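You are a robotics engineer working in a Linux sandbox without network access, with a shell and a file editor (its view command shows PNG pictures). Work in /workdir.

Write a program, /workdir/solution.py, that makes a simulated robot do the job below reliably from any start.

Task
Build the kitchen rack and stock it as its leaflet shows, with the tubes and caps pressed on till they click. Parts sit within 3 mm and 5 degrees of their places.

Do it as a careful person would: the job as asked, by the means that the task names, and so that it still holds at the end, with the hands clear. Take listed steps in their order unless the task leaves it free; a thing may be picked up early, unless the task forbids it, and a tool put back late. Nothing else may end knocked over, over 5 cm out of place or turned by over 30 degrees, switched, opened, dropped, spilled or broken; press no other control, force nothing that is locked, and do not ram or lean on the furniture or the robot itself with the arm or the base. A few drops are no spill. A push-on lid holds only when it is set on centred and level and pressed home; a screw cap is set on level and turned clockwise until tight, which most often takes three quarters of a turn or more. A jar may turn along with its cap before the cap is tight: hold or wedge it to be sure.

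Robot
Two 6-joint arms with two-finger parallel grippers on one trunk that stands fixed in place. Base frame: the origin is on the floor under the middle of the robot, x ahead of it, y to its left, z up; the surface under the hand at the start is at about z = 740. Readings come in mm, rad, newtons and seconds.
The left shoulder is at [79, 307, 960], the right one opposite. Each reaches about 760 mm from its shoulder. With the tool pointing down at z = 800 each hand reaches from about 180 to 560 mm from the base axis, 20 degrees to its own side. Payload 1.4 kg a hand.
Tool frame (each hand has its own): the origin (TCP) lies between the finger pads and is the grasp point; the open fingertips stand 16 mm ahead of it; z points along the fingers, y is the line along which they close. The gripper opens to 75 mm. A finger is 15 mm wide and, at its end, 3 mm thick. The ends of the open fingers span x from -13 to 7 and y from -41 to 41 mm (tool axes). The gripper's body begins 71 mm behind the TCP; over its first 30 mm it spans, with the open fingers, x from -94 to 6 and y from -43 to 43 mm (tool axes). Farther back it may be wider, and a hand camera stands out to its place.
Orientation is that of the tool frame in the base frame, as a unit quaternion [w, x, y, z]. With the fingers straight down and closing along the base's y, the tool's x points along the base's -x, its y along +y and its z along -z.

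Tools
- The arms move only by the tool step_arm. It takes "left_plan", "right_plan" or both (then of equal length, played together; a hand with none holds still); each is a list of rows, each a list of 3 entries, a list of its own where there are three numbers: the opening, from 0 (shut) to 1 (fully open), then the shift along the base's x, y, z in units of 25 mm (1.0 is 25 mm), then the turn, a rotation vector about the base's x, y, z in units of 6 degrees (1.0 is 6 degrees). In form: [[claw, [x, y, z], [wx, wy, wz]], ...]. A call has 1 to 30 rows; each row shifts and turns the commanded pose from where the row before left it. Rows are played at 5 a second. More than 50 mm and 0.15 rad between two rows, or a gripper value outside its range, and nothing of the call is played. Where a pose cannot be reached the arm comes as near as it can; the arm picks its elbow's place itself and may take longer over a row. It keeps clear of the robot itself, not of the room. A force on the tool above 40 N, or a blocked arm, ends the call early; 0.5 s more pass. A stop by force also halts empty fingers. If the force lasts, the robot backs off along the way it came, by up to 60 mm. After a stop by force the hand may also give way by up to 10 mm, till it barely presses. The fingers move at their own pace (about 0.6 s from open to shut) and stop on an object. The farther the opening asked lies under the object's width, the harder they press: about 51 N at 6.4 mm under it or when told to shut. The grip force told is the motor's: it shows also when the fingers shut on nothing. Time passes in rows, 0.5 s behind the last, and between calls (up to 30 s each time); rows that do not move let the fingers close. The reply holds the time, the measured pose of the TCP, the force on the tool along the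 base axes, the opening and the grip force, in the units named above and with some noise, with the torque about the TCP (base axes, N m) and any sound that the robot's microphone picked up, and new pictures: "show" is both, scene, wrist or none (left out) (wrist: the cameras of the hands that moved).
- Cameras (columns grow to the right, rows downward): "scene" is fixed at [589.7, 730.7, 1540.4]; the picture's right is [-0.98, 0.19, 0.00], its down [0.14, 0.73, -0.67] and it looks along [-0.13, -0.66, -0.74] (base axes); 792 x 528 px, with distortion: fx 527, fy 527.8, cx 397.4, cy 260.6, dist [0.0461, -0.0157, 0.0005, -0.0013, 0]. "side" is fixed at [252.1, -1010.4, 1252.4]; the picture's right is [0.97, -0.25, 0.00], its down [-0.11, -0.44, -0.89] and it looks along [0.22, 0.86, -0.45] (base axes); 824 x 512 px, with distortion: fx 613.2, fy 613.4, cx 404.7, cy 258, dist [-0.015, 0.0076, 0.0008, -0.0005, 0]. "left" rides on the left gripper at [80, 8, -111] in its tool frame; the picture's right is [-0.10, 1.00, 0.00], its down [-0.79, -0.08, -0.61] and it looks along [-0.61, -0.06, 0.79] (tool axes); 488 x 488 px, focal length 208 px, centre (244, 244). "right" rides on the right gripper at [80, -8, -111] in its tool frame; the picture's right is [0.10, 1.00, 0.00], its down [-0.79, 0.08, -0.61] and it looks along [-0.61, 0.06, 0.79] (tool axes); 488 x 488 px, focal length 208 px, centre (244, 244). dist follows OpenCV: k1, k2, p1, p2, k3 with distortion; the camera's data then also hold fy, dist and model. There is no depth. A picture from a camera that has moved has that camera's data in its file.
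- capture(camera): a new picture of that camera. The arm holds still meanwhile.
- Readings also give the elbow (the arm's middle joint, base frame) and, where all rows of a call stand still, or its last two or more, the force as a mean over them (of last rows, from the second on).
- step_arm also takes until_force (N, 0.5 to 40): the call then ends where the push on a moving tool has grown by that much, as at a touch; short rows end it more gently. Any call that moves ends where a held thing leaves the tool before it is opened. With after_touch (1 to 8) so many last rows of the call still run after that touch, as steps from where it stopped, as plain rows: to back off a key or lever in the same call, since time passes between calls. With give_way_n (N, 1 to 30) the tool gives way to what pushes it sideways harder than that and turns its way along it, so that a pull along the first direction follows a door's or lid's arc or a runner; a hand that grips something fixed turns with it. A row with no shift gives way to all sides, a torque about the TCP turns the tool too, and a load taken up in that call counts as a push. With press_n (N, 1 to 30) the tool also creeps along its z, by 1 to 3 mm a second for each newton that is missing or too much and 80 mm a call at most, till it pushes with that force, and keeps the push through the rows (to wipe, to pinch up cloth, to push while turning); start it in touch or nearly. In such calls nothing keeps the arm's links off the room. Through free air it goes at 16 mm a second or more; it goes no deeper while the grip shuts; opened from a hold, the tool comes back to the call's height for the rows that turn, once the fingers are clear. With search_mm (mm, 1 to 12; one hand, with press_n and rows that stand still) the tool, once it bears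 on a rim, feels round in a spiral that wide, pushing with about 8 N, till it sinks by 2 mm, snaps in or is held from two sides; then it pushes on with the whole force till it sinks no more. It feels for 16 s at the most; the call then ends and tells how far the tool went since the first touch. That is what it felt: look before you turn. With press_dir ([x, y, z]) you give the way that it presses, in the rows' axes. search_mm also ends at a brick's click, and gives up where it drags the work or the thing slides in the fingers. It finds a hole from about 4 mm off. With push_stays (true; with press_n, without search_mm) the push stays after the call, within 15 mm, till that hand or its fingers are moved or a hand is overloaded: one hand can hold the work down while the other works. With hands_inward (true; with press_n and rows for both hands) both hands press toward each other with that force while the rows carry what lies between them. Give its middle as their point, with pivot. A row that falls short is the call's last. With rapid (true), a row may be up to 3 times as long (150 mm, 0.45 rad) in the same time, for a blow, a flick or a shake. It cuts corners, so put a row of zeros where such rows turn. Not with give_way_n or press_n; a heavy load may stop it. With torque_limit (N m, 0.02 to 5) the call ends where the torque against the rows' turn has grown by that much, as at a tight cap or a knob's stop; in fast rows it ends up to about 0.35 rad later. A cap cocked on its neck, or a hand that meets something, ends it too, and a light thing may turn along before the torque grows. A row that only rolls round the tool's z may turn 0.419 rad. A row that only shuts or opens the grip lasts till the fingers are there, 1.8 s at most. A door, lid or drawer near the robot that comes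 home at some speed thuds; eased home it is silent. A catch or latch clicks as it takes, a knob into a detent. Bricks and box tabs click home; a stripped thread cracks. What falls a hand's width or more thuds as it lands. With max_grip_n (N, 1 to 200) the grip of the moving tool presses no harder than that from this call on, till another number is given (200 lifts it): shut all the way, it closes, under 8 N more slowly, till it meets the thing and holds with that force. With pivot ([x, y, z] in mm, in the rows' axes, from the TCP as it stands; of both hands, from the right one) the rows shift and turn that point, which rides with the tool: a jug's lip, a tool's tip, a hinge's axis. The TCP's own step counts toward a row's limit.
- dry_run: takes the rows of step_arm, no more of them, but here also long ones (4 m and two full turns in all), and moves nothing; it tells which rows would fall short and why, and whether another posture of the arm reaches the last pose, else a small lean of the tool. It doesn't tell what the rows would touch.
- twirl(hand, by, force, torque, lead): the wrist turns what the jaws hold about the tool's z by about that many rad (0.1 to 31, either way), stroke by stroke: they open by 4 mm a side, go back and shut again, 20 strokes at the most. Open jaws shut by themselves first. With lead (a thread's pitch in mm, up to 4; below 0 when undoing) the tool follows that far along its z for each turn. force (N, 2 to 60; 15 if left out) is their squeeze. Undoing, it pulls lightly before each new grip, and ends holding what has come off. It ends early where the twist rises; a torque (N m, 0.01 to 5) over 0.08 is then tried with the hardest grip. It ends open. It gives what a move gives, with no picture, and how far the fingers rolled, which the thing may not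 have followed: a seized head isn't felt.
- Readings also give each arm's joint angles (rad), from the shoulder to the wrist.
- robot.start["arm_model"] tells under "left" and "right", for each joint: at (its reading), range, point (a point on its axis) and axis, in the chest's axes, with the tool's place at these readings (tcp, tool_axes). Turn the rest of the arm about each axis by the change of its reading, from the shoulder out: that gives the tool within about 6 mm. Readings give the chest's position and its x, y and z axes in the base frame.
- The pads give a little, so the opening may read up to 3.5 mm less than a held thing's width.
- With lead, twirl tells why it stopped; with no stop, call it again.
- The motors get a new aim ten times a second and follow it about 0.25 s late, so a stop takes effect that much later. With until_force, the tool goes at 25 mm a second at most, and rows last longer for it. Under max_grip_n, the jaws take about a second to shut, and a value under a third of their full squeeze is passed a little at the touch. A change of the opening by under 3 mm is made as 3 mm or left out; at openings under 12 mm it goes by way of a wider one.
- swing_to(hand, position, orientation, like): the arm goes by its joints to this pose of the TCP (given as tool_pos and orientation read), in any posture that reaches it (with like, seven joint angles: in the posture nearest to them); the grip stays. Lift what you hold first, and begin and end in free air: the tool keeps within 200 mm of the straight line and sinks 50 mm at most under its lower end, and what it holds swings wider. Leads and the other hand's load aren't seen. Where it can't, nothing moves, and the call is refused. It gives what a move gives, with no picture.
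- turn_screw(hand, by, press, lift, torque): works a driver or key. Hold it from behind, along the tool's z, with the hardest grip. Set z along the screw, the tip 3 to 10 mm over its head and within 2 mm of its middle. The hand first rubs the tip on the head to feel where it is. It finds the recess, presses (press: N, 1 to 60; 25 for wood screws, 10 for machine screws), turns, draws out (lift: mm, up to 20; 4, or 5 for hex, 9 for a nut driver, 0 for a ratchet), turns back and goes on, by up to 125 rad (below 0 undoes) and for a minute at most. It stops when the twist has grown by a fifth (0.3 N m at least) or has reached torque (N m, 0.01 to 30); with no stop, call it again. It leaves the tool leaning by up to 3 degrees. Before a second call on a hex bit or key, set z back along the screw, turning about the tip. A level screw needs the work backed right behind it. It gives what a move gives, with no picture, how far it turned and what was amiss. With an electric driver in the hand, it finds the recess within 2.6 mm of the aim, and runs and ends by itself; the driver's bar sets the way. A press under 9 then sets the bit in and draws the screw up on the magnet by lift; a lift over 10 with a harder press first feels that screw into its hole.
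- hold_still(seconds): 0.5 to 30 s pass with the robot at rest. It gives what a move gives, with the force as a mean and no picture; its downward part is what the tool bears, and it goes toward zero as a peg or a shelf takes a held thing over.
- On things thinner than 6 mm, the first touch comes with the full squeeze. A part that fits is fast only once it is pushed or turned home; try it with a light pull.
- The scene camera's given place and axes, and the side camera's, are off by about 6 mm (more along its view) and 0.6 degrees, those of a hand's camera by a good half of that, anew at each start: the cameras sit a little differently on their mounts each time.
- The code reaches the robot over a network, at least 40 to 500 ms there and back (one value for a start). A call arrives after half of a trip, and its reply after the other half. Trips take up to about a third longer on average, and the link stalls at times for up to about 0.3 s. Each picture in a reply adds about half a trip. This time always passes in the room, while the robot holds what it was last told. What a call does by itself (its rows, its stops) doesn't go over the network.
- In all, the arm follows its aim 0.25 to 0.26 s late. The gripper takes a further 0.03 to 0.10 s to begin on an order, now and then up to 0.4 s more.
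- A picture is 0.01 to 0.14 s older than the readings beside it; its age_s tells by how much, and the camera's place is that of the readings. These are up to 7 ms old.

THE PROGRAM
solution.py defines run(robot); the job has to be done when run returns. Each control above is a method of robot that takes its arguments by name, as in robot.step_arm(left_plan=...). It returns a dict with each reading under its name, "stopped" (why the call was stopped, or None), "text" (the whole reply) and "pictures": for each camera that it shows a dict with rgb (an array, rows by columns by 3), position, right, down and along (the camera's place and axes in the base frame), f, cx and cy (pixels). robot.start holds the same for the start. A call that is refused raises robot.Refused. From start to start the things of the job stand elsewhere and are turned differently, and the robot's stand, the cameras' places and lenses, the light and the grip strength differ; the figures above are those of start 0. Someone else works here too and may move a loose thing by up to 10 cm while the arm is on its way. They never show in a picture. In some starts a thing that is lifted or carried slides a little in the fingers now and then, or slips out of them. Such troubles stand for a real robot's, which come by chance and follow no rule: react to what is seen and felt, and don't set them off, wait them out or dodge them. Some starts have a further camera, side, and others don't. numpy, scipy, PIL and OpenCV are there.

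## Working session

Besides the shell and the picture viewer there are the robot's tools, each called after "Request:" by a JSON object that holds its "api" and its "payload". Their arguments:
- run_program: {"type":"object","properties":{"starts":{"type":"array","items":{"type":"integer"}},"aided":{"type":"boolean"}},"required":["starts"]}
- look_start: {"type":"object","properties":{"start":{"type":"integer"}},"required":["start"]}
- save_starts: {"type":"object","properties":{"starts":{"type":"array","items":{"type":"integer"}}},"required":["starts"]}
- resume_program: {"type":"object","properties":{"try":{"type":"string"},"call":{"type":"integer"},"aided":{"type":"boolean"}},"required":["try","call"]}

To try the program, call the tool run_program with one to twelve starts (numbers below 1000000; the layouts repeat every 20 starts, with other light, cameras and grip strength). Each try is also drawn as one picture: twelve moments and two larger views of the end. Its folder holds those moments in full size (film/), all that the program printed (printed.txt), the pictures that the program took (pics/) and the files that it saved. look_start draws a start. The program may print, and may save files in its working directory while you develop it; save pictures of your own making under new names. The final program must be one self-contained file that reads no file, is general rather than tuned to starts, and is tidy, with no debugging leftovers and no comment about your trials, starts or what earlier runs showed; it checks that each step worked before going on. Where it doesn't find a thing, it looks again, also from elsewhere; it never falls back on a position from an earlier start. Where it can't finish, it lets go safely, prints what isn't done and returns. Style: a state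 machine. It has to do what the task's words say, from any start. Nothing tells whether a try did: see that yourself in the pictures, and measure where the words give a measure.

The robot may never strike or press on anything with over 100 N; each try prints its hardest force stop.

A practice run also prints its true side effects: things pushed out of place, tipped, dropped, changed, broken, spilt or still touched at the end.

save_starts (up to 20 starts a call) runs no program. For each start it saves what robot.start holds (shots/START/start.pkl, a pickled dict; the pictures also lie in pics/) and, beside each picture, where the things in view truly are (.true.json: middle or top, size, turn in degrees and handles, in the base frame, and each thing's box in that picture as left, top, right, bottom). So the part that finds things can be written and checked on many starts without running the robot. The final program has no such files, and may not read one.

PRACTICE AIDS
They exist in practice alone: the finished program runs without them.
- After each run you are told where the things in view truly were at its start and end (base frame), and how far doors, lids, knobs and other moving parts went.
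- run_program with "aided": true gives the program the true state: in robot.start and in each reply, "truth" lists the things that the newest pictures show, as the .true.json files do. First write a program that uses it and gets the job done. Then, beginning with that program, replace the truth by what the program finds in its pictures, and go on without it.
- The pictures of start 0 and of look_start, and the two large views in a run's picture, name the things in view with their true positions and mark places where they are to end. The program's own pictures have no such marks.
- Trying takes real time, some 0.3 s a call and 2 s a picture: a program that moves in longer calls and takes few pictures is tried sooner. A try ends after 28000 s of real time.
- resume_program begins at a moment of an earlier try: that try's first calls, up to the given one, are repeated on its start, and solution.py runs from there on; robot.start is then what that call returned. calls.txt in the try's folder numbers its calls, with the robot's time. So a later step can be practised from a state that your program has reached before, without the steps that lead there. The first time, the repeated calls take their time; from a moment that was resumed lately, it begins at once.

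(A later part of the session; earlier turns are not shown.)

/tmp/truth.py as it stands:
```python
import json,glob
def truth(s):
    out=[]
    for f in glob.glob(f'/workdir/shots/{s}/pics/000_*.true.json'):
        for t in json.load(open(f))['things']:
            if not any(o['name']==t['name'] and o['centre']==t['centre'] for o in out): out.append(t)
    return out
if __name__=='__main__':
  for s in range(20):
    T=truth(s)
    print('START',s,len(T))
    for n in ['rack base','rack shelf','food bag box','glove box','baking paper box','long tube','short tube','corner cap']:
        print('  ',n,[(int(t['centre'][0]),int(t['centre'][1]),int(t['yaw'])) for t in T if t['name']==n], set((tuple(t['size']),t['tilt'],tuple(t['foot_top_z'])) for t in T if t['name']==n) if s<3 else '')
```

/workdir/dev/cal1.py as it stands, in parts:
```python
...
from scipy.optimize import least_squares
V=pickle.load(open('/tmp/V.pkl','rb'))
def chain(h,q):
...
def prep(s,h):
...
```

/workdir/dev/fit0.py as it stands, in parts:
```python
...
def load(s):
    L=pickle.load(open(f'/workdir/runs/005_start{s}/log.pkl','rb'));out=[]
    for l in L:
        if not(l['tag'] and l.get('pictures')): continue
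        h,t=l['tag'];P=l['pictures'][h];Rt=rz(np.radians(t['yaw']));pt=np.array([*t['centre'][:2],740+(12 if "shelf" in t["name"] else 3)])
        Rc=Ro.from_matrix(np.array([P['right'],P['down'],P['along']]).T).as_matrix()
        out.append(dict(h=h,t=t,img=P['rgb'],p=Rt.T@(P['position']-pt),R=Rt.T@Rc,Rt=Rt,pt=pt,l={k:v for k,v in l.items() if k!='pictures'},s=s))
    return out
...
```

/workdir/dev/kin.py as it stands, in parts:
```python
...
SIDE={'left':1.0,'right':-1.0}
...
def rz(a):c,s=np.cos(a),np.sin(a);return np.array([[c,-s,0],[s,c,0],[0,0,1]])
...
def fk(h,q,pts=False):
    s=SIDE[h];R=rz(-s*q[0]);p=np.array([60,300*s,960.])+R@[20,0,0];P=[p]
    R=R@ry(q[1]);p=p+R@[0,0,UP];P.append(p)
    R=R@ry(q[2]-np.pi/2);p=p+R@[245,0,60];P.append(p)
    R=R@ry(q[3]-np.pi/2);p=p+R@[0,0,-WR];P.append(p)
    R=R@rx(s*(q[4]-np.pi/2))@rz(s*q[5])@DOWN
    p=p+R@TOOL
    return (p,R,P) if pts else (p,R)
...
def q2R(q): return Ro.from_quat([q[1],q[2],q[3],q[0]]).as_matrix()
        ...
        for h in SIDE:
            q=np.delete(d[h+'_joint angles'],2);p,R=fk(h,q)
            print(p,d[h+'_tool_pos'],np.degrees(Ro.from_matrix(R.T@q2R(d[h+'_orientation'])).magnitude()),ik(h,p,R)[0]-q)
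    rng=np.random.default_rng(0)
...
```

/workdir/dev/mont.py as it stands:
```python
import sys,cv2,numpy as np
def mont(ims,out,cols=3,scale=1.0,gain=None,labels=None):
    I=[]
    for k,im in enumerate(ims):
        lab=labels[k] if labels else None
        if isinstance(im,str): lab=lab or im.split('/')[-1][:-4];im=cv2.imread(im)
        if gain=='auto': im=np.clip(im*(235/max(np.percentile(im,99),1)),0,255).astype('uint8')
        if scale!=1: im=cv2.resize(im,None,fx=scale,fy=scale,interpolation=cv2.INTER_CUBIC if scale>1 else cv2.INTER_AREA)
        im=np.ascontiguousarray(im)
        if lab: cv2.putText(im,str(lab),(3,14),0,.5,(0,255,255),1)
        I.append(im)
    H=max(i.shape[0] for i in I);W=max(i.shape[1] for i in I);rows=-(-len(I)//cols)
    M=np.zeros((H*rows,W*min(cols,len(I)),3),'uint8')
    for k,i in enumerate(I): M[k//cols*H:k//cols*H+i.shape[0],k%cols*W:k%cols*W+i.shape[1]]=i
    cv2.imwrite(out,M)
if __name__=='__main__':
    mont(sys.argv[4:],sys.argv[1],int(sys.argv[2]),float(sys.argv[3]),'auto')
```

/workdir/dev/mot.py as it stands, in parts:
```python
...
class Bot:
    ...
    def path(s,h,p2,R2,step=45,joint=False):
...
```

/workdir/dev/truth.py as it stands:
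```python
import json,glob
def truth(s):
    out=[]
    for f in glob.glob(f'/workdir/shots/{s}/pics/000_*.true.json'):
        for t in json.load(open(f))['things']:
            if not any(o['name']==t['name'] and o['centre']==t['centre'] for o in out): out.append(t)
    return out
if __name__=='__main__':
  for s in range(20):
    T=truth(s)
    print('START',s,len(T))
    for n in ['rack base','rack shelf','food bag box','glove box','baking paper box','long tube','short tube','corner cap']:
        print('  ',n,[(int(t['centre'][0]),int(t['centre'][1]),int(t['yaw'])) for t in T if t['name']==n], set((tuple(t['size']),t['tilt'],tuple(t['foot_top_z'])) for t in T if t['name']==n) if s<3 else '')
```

Request:
{"api": "run_program", "payload": {"starts": [0]}}

```text
start 0: the program ran to its end; ended at 34 s after 14 calls; force stops 0; side effects: none; picture: runs/006_start0/film.png
truly, at the start (base frame, mm): rack base middle [535.0, -65.0, 757.0], turned -98.0 degrees; rack shelf middle [652.0, 285.0, 762.0], turned -95.0 degrees; rack shelf middle [721.0, -418.0, 762.0], turned -113.0 degrees; food bag box middle [495.0, 255.0, 765.0], turned -75.0 degrees; glove box middle [453.0, -313.0, 758.0], turned -97.0 degrees; baking paper box middle [689.0, -55.0, 760.0], turned -92.0 degrees; long tube middle [674.0, 107.0, 751.0], turned 58.0 degrees; short tube middle [282.0, -424.0, 751.0], turned -72.0 degrees; corner cap middle [301.0, -134.0, 750.0], turned 18.0 degrees; long tube middle [335.0, 169.0, 751.0], turned -106.0 degrees; short tube middle [545.0, -366.0, 751.0], turned -137.0 degrees; corner cap middle [499.0, 111.0, 750.0], turned 19.0 degrees; long tube middle [362.0, 61.0, 751.0], turned -7.0 degrees; short tube middle [358.0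, -499.0, 751.0], turned -4.0 degrees; corner cap middle [407.0, -58.0, 750.0], turned -57.0 degrees; long tube middle [306.0, 377.0, 751.0], turned 164.0 degrees
truly, at the end (base frame, mm): rack base middle [535.0, -65.0, 757.0], turned -98.0 degrees; rack shelf middle [652.0, 285.0, 762.0], turned -95.0 degrees; rack shelf middle [721.0, -418.0, 762.0], turned -113.0 degrees; food bag box middle [495.0, 255.0, 765.0], turned -75.0 degrees; glove box middle [453.0, -313.0, 758.0], turned -97.0 degrees; baking paper box middle [689.0, -55.0, 760.0], turned -92.0 degrees; long tube middle [674.0, 107.0, 751.0], turned 58.0 degrees; short tube middle [282.0, -424.0, 751.0], turned -72.0 degrees; corner cap middle [301.0, -134.0, 750.0], turned 18.0 degrees; long tube middle [335.0, 169.0, 751.0], turned -106.0 degrees; short tube middle [545.0, -366.0, 751.0], turned -137.0 degrees; corner cap middle [499.0, 111.0, 750.0], turned 19.0 degrees; long tube middle [362.0, 61.0, 751.0], turned -7.0 degrees; short tube middle [358.0, -499.0, 751.0], turned -4.0 degrees; corner cap middle [407.0, -58.0, 750.0], turned -57.0 degrees; long tube middle [306.0, 377.0, 751.0], turned 164.0 degrees
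 t 7.8 pos [ 453.9   71.  1084.7] err [ 1.9   1.27 -0.69] rot [0.63 0.28 0.5 ] F [-5.8, -1.8, -3.2] w 74.9 g 0.0 None
 t 7.8 pos [431.  -89.2 940.3] err [1.  0.8 0.3] rot [ 0.57 -0.34  0.57] F [-6.2, -3.4, -1.5] w 74.9 g 0.1 None
 t 10.1 pos [ 449.2    2.6 1026.2] err [-2.8   0.98  3.06] rot [-0.08 -0.01 -0.52] F [1.2, 0.6, 2.0] w 74.9 g 0.0 None
 t 10.1 pos [431.  -89.2 940.2] err [1.  0.8 0.2] rot [ 0.57 -0.34  0.57] F [-5.5, -2.4, -1.3] w 74.9 g 0.1 None
 t 16.2 pos [ 423.5  126.9 1094.8] err [ 1.5   2.25 -1.86] rot [0.58 0.26 0.21] F [-4.9, -2.5, -1.2] w 74.9 g 0.0 None
 t 16.2 pos [431.4 -91.4 937.1] err [ 1.4 -1.4 -2.9] rot [-0.16 -0.16 -0.4 ] F [3.6, 2.5, -1.4] w 74.9 g 0.1 None
 t 19.8 pos [ 423.5  126.9 1094.9] err [ 1.5   2.25 -1.76] rot [0.58 0.26 0.21] F [-3.4, -1.8, -1.1] w 74.9 g 0.2 None
 t 19.8 pos [431.  -91.  937.5] err [ 1.  -1.  -2.5] rot [-0.16 -0.16 -0.32] F [2.0, 1.3, -0.6] w 22.1 g 0.1 None
```

```bash
cd /workdir; tail -12 runs/006_start0/printed.txt; python3 - <<'E'
import sys,pickle;sys.path.insert(0,'dev')
from mont import *
L=pickle.load(open('runs/006_start0/log.pkl','rb'))
ims=[(np.clip((l['pictures']['left']['rgb'][::-1,::-1,::-1]/255.)**.6*270,0,255).astype('uint8'))[170:] for l in L if l.get('pictures') and l['tag'] and 'left' in l['pictures']]
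mont(ims[:4],'/tmp/a.png',2,1.7)
E
```

```text
 t 7.8 pos [ 453.9   71.  1084.7] err [ 1.9   1.27 -0.69] rot [0.63 0.28 0.5 ] F [-5.8, -1.8, -3.2] w 74.9 g 0.0 None
 t 7.8 pos [431.  -89.2 940.3] err [1.  0.8 0.3] rot [ 0.57 -0.34  0.57] F [-6.2, -3.4, -1.5] w 74.9 g 0.1 None
 t 10.1 pos [ 449.2    2.6 1026.2] err [-2.8   0.98  3.06] rot [-0.08 -0.01 -0.52] F [1.2, 0.6, 2.0] w 74.9 g 0.0 None
 t 10.1 pos [431.  -89.2 940.2] err [1.  0.8 0.2] rot [ 0.57 -0.34  0.57] F [-5.5, -2.4, -1.3] w 74.9 g 0.1 None
 t 16.2 pos [ 423.5  126.9 1094.8] err [ 1.5   2.25 -1.86] rot [0.58 0.26 0.21] F [-4.9, -2.5, -1.2] w 74.9 g 0.0 None
 t 16.2 pos [431.4 -91.4 937.1] err [ 1.4 -1.4 -2.9] rot [-0.16 -0.16 -0.4 ] F [3.6, 2.5, -1.4] w 74.9 g 0.1 None
 t 19.8 pos [ 423.5  126.9 1094.9] err [ 1.5   2.25 -1.76] rot [0.58 0.26 0.21] F [-3.4, -1.8, -1.1] w 74.9 g 0.2 None
 t 19.8 pos [431.  -91.  937.5] err [ 1.  -1.  -2.5] rot [-0.16 -0.16 -0.32] F [2.0, 1.3, -0.6] w 22.1 g 0.1 None
```

View /tmp/a.png

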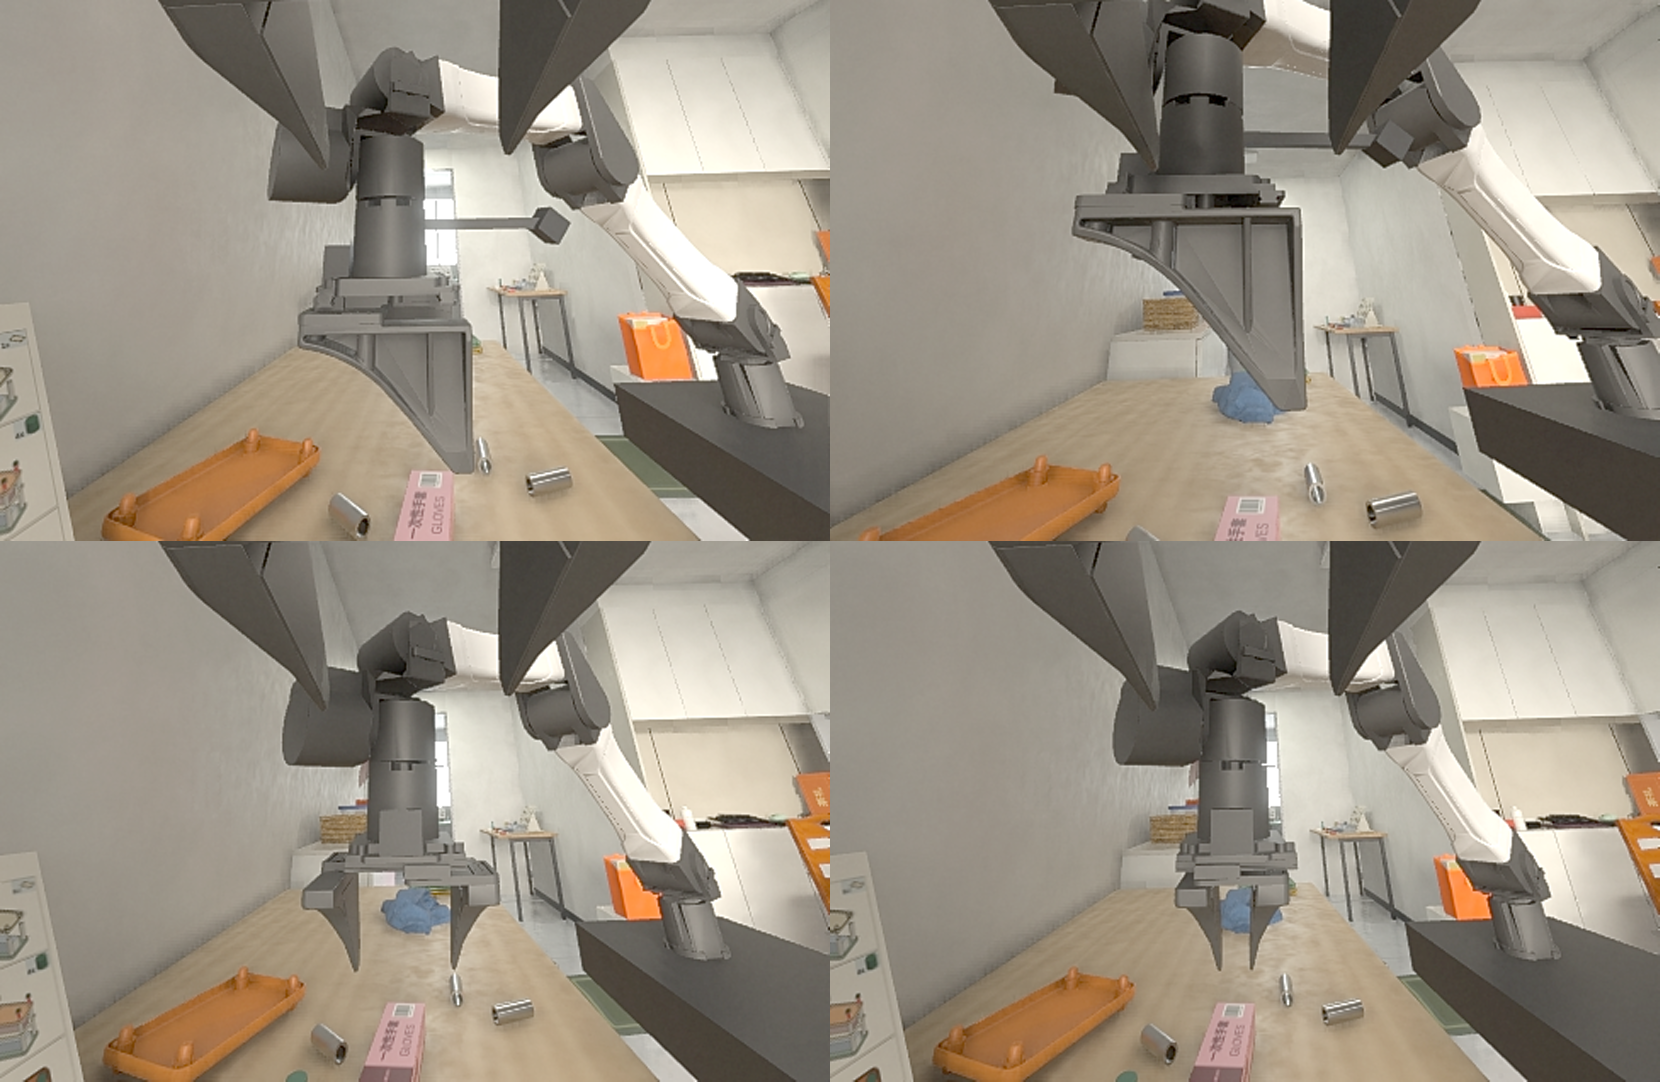

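```bash
cd /workdir; python3 - <<'E'
import sys,pickle;sys.path.insert(0,'dev')
from mont import *
from kin import *
L=[l for l in pickle.load(open('runs/006_start0/log.pkl','rb')) if l.get('pictures') and l['tag'] and 'left' in l['pictures']]
off={'left':np.radians([-.2,.3,-.3,.3,.2,2.8]),'right':np.radians([.8,0,-.1,1.1,2.1,0])}
def corr(l,h):
    q=np.delete(l[h+'_joint angles'],2);p0,R0=fk(h,q);p1,R1=fk(h,q+off[h]);D=R1@R0.T;return lambda p,R:(p1+D@(p-p0),D@R)
def rect(l,plane,val,ar,zr,s=4):
    P=l['pictures']['left'];pc,Rc=corr(l,'left')(P['position'],np.array([P['right'],P['down'],P['along']]).T)
    pt,Rt=corr(l,'right')(np.array(l['right_tool_pos']),q2R(l['right_orientation']))
    a,z=np.meshgrid(np.arange(*ar,1/s),np.arange(*zr,1/s))
    X=np.stack([a,0*a+val,z] if plane=='y' else [0*a+val,a,z],-1)@Rt.T+pt
    Y=(X-pc)@Rc;uv=(Y[...,:2]/Y[...,2:]*207.7+243.5).astype('float32')
    im=cv2.remap(np.clip((P['rgb'][...,::-1]/255.)**.6*270,0,255).astype('uint8'),uv,None,cv2.INTER_CUBIC)
    for x in range(ar[0],ar[1],20): cv2.line(im,((x-ar[0])*s,0),((x-ar[0])*s,2000),(0,0,255) if x==0 else (255,120,0),1);cv2.putText(im,str(x),((x-ar[0])*s+2,12),0,.4,(0,0,0),1)
    for x in range(zr[0],zr[1],20): cv2.line(im,(0,(x-zr[0])*s),(2000,(x-zr[0])*s),(0,0,255) if x==0 else (255,120,0),1);cv2.putText(im,str(x),(2,(x-zr[0])*s-2),0,.4,(0,0,0),1)
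    return im
mont([rect(L[1],'y',40,(-120,20),(-140,40)),rect(L[0],'y',0,(-160,120),(-300,40),2),rect(L[2],'x',-45,(-80,80),(-140,40))],'/tmp/a.png',3)
l=L[-1];P=l['pictures']['left']
for h in SIDE:
    V=[v for v in pickle.load(open('/tmp/V.pkl','rb')) if v['h']==h]
    M=[];
    for v in V:
        pt,Rt=np.array(v['l'][h+'_tool_pos']),q2R(v['l'][h+'_orientation']);M.append(np.r_[Rt.T@(v['Rt']@v['p']+v['pt']-pt),(Rt.T@v['Rt']@v['R']).T.ravel()])
    print(h,np.mean(M,0).round(4).tolist(),np.std(M,0).max())
E
```

```text
left [80.1123, 7.9259, -111.417, -0.0974, 0.9952, -0.0, -0.7864, -0.0769, -0.6129, -0.61, -0.0597, 0.7901] 0.2818678164939477
right [80.6518, -7.8186, -110.2696, 0.0981, 0.9952, 0.0006, -0.7866, 0.0779, -0.6126, -0.6096, 0.0597, 0.7904] 0.9986326206658263
```

View /tmp/a.png

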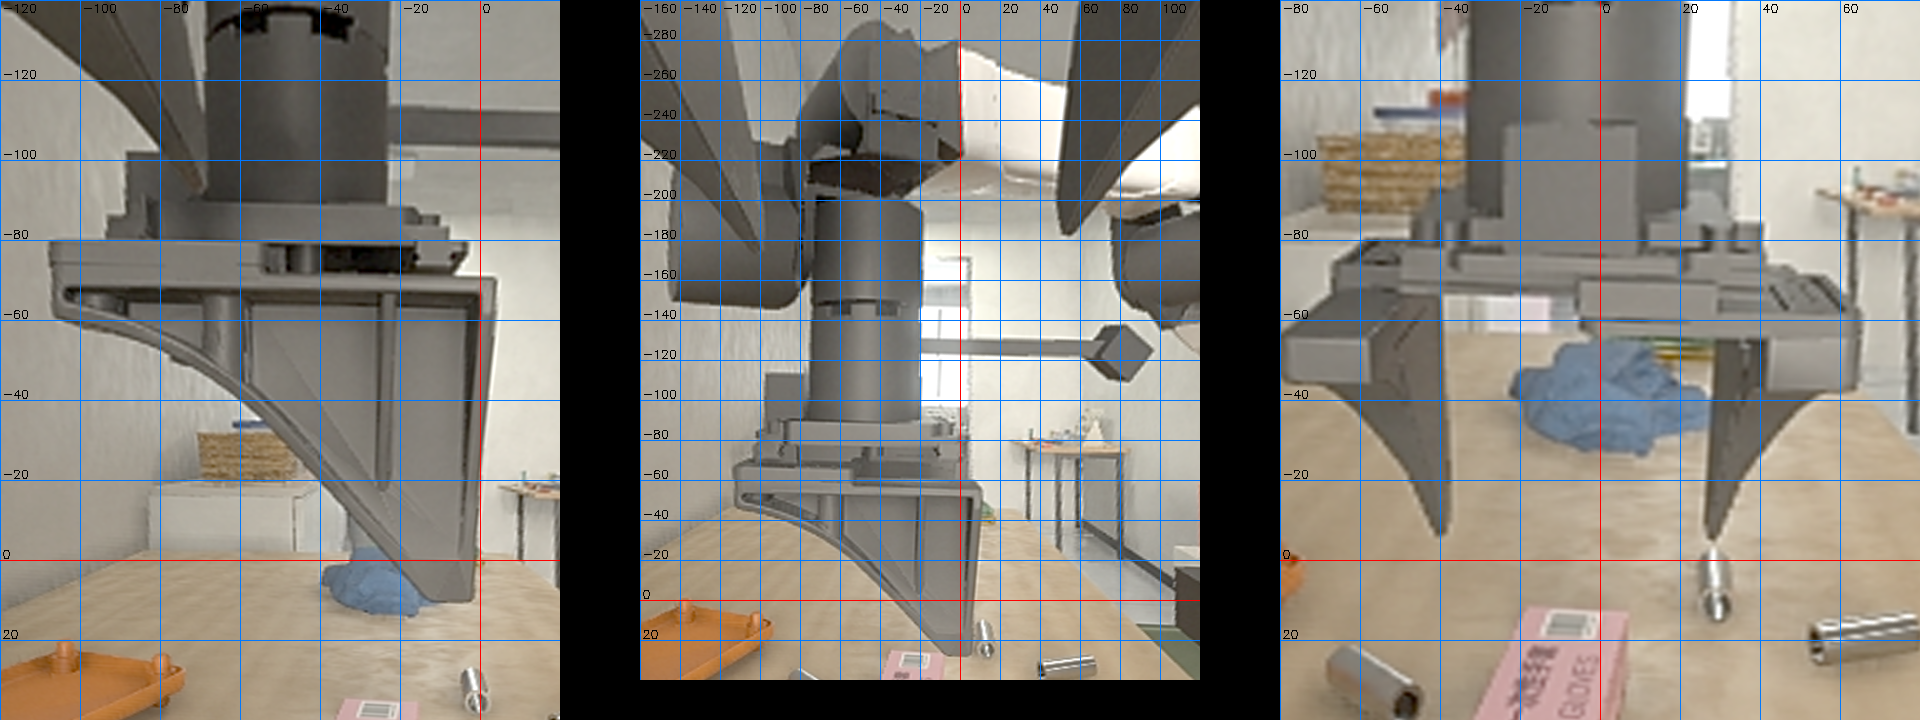

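```bash
cd /workdir/dev; python3 - <<'E'
from cal1 import *
for s in (0,1,2):
  for h in SIDE:
    prep(s,h);W=[v for v in V if v['s']==s and v['h']==h][1:]
    E=[];M=[]
    for v in W:
        pt,Rt=np.array(v['l'][h+'_tool_pos']),q2R(v['l'][h+'_orientation'])
        E.append(np.degrees(v['qc']-v['q']));M.append(v['pm'])
    E=np.array(E);D=np.array([v['dir'] for v in W]);T=np.array([v['tau'] for v in W])
    out=[]
    for j in range(6):
        A=np.c_[D[:,j],np.ones(len(D))];x=np.linalg.lstsq(A,E[:,j],rcond=None)[0];out.append((round(x[0],2),round(x[1],2),round(np.std(E[:,j]-A@x),2)))
    print(s,h,np.array(out).T.tolist(),np.mean(M,0),np.std(M,0))
print(np.c_[E,D][:10])
E
```

```text
0 left [[0.03, 0.34, -0.01, 0.45, 0.54, 0.57], [0.11, 0.12, -0.16, 0.01, 0.08, 0.03], [0.12, 0.3, 0.4, 0.3, 0.16, 0.13]] [  80.14    7.91 -111.46] [0.24 0.27 0.15]
0 right [[0.06, 0.39, 0.14, 0.57, 0.54, 0.58], [0.02, 0.04, -0.01, -0.14, 0.04, 0.1], [0.14, 0.34, 0.68, 0.45, 0.15, 0.19]] [  80.03   -7.29 -109.72] [0.51 0.87 0.35]
1 left [[0.03, 0.29, 0.18, 0.49, 0.48, 0.52], [0.03, 0.13, -0.24, 0.07, 0.04, 0.08], [0.12, 0.24, 0.36, 0.36, 0.18, 0.17]] [  80.14    7.99 -111.44] [0.25 0.24 0.14]
1 right [[-0.02, 0.39, 0.32, 0.61, 0.5, 0.34], [0.0, 0.16, -0.23, -0.05, -0.02, 0.01], [0.17, 0.36, 0.56, 0.38, 0.22, 0.19]] [  80.33   -8.82 -110.16] [0.62 0.3  0.37]
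2 left [[0.05, 0.31, 0.2, 0.49, 0.54, 0.46], [0.02, 0.25, -0.4, 0.02, -0.03, -0.11], [0.09, 0.3, 0.72, 0.48, 0.3, 0.15]] [  80.05    7.86 -111.33] [0.19 0.32 0.2 ]
2 right [[0.03, 0.3, 0.15, 0.56, 0.49, 0.61], [-0.05, -0.15, 0.27, -0.18, -0.02, -0.02], [0.07, 0.24, 0.37, 0.28, 0.15, 0.14]] [  81.6    -7.37 -110.94] [0.42 0.82 0.39]
[[ 0.12  0.09  0.15  0.21  0.58 -0.36  1.    1.   -1.    1.    1.   -1.  ]
 [-0.11  0.72 -0.81 -0.04 -0.37 -0.6  -1.    1.   -1.   -1.   -1.   -1.  ]
 [ 0.   -0.78  0.56 -0.71 -0.31  0.9  -1.   -1.    1.   -1.   -1.    1.  ]
 [ 0.02  0.4  -0.5   0.95  0.6  -0.55  1.    1.   -1.    1.    1.   -1.  ]
 [-0.12 -0.74  0.8  -1.16 -0.4   0.61 -1.   -1.    1.   -1.   -1.    1.  ]
 [-0.1  -0.32  0.07  0.3   0.36 -0.64  1.   -1.    1.    1.    1.   -1.  ]
 [-0.11 -0.19  0.29 -0.8  -0.59  0.61 -1.    1.    1.   -1.   -1.    1.  ]
 [-0.13  0.06  0.4   0.28  0.44  0.53  1.    1.   -1.    1.    1.    1.  ]
 [-0.07 -0.42  0.46 -0.72 -0.59 -0.7  -1.   -1.    1.   -1.   -1.   -1.  ]
 [-0.17  0.38 -0.11  0.77 -0.86 -0.79 -1.    1.   -1.    1.   -1.   -1.  ]]
```

```bash
cd /workdir/dev; python3 - <<'E'
from cal1 import *
for s in (0,1,2):
  for h in SIDE:
    W=[v for v in V if v['s']==s and v['h']==h]
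    A=[];y=[];F=[];Rr=[]
    for v in W:
        pt,Rt=np.array(v['l'][h+'_tool_pos']),q2R(v['l'][h+'_orientation']);pc=v['Rt']@v['p']+v['pt']
        q=np.delete(v['l'][h+'_joint angles'],2);pf,Rf=fk(h,q)
        y.append(pc-pt-Rt@[80,8*SIDE[h],-111.3]);F.append(np.r_[pf-pt,np.degrees(Ro.from_matrix(Rf@Rt.T).as_rotvec())])
    print(s,h,np.mean(y,0),np.std(y,0),'fk-read',np.mean(F,0),np.std(F,0))
E
```

```text
0 left [-0.11 -0.03  0.12] [0.28 0.24 0.21] fk-read [ 0.04 -0.04  0.01 -0.01 -0.01 -0.01] [0.26 0.32 0.35 0.06 0.07 0.06]
0 right [ 0.74  1.28 -1.34] [0.19 0.22 0.2 ] fk-read [-0.03 -0.04  0.    0.01  0.    0.01] [0.22 0.33 0.37 0.05 0.05 0.06]
1 left [-0.07  0.1   0.13] [0.2  0.29 0.16] fk-read [-0.02  0.   -0.07  0.    0.03  0.  ] [0.21 0.26 0.29 0.05 0.07 0.07]
1 right [ 0.99 -0.58 -1.14] [0.16 0.17 0.19] fk-read [ 0.03  0.07  0.1  -0.   -0.01  0.  ] [0.28 0.31 0.39 0.06 0.08 0.04]
2 left [ 0.02 -0.15  0.08] [0.23 0.29 0.18] fk-read [-0.   -0.05  0.01 -0.   -0.01  0.  ] [0.21 0.35 0.34 0.06 0.06 0.06]
2 right [-1.52  0.08 -1.29] [0.19 0.21 0.18] fk-read [-0.05  0.11 -0.04  0.01  0.    0.03] [0.22 0.35 0.31 0.05 0.07 0.06]
```

```bash
cd /workdir/dev; python3 - <<'E'
import cv2,numpy as np
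from mont import mont
ims=[]
for h in ('left','right'):
    for s in range(0,12,2):
        im=cv2.imread(f'/workdir/shots/{s}/pics/000_{h}.png');im=np.clip((im/255.)**.6*300,0,255).astype('uint8')
        c=cv2.resize(im[195:275,160:330],None,fx=3,fy=3,interpolation=cv2.INTER_CUBIC)
        sg=1 if h=='left' else -1
        R=np.array([[-.0977*sg,.9952,0],[-.7865,-.0773*sg,-.6128],[-.61,-.0597*sg,.7902]])
        for y in (37.5,-37.5):
            X=np.array([[7,y,-30],[7,y,16],[-5,y,16],[-40,y,-23]])-[80,8*sg,-111.3];Y=X@R.T;uv=Y[:,:2]/Y[:,2:]*207.7+244
            cv2.polylines(c,[np.int32((uv-[160,195])*3)],False,(0,0,255),1)
        ims.append(c)
mont(ims,'/tmp/a.png',3)
E
```

```text
(no output)
```

View /tmp/a.png

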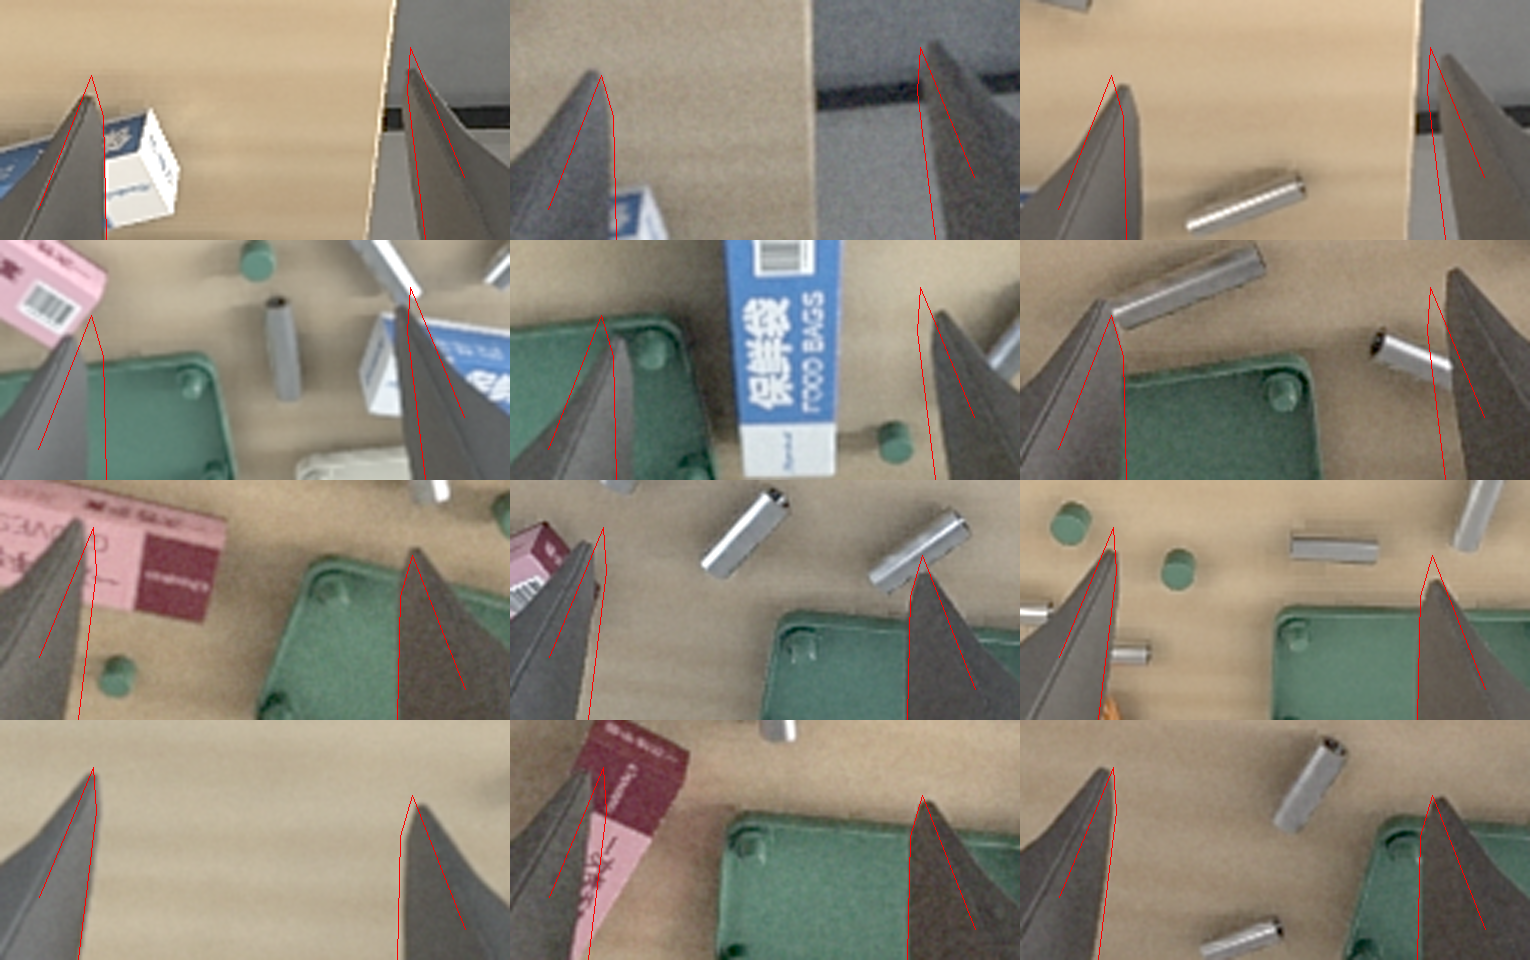

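```bash
cd /workdir/dev; cat > col0.py <<'E'
import pickle,cv2,numpy as np
from kin import *
from truth import truth
def pr(P,X):
    Y=(X-P['position'])@np.array([P['right'],P['down'],P['along']]).T;u=Y[:,:2]/Y[:,2:]
    k=P.get('dist',[0]*5);r=(u**2).sum(1)[:,None];u=u*(1+k[0]*r+k[1]*r*r)
    u=np.int32(u*P['f']+[P['cx'],P['cy']]);H,W=P['rgb'].shape[:2]
    return u[(Y[:,2]>0)&(u[:,0]>=0)&(u[:,0]<W)&(u[:,1]>=0)&(u[:,1]<H)]
S={};rng=np.random.default_rng(0)
for s in range(20):
    d=pickle.load(open(f'/workdir/shots/{s}/start.pkl','rb'));T=truth(s)
    for c in ('scene','side'):
        P=d['pictures'][c];im=cv2.GaussianBlur(P['rgb'].astype('float32'),(0,0),.7)+2
        F=np.dstack([np.log(im[...,0]/im[...,1]),np.log(im[...,2]/im[...,1]),np.log(im.mean(2))])
        u=pr(P,np.c_[rng.uniform(230,800,3000),rng.uniform(-500,600,3000),np.full(3000,740)]);f=F[u[:,1],u[:,0]];f=f[(f[:,1]<-.12)&(f[:,0]>.05)];t=np.median(f,0)
        S.setdefault('TABLE',[]).append(t);S.setdefault('tablespread',[]).append((np.percentile(f,84,0)-np.percentile(f,16,0))/2)
        for o in T:
            n=o['name']+(' L' if o['centre'][1]>0 else ' R')*('shelf' in o['name']);n='tube' if 'tube' in n else n
            X=rng.uniform(-.3,.3,(60,3))*o['size']*[1,1,0]
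            if 'tube' in n: X=np.c_[rng.uniform(-20,20,60),rng.uniform(-3,3,60),np.zeros(60)]
            X=X@rz(np.radians(o['yaw'])).T+o['centre'];X[:,2]=o['foot_top_z'][1] if 'box' in n else 750
            u=pr(P,X)
            if len(u)>30: S.setdefault(n,[]).append(np.median(F[u[:,1],u[:,0]],0)-t)
for n in S:
    A=np.array(S[n]);print(f'{n:18}',*[np.percentile(A[:,k],[5,20,50,80,95]) for k in range(3)])
E
python3 col0.py
```

```text
TABLE              [0.1  0.14 0.16 0.19 0.21] [-0.32 -0.3  -0.27 -0.24 -0.2 ] [4.17 4.27 4.41 4.48 4.58]
tablespread        [0.02 0.02 0.04 0.05 0.09] [0.03 0.03 0.06 0.13 0.27] [0.23 0.27 0.29 0.34 0.46]
rack base          [-0.63 -0.61 -0.53 -0.44 -0.36] [0.06 0.07 0.08 0.11 0.15] [-0.67 -0.6  -0.52 -0.37 -0.24]
rack shelf L       [-0.14 -0.14 -0.13 -0.12 -0.12] [0.11 0.13 0.14 0.15 0.18] [0.06 0.16 0.22 0.32 0.39]
rack shelf R       [0.11 0.42 0.47 0.48 0.49] [-0.67 -0.62 -0.56 -0.34  0.08] [-0.39 -0.3  -0.22 -0.15 -0.04]
food bag box       [-0.47 -0.41 -0.33 -0.23 -0.17] [0.28 0.39 0.49 0.56 0.6 ] [-0.14  0.02  0.17  0.29  0.64]
glove box          [-0.14  0.13  0.21  0.24  0.26] [0.24 0.26 0.33 0.35 0.36] [-0.45  0.01  0.14  0.24  0.32]
baking paper box   [0.01 0.02 0.04 0.04 0.07] [-0.83 -0.79 -0.65 -0.55 -0.44] [-0.32 -0.22 -0.12 -0.03  0.06]
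tube               [-0.15 -0.13 -0.09 -0.03  0.  ] [-0.    0.05  0.15  0.21  0.24] [-0.56 -0.31 -0.19  0.    0.34]
corner cap         [-0.62 -0.55 -0.44 -0.22 -0.03] [-0.09 -0.01  0.04  0.07  0.18] [-1.25 -0.91 -0.47 -0.26  0.06]
```

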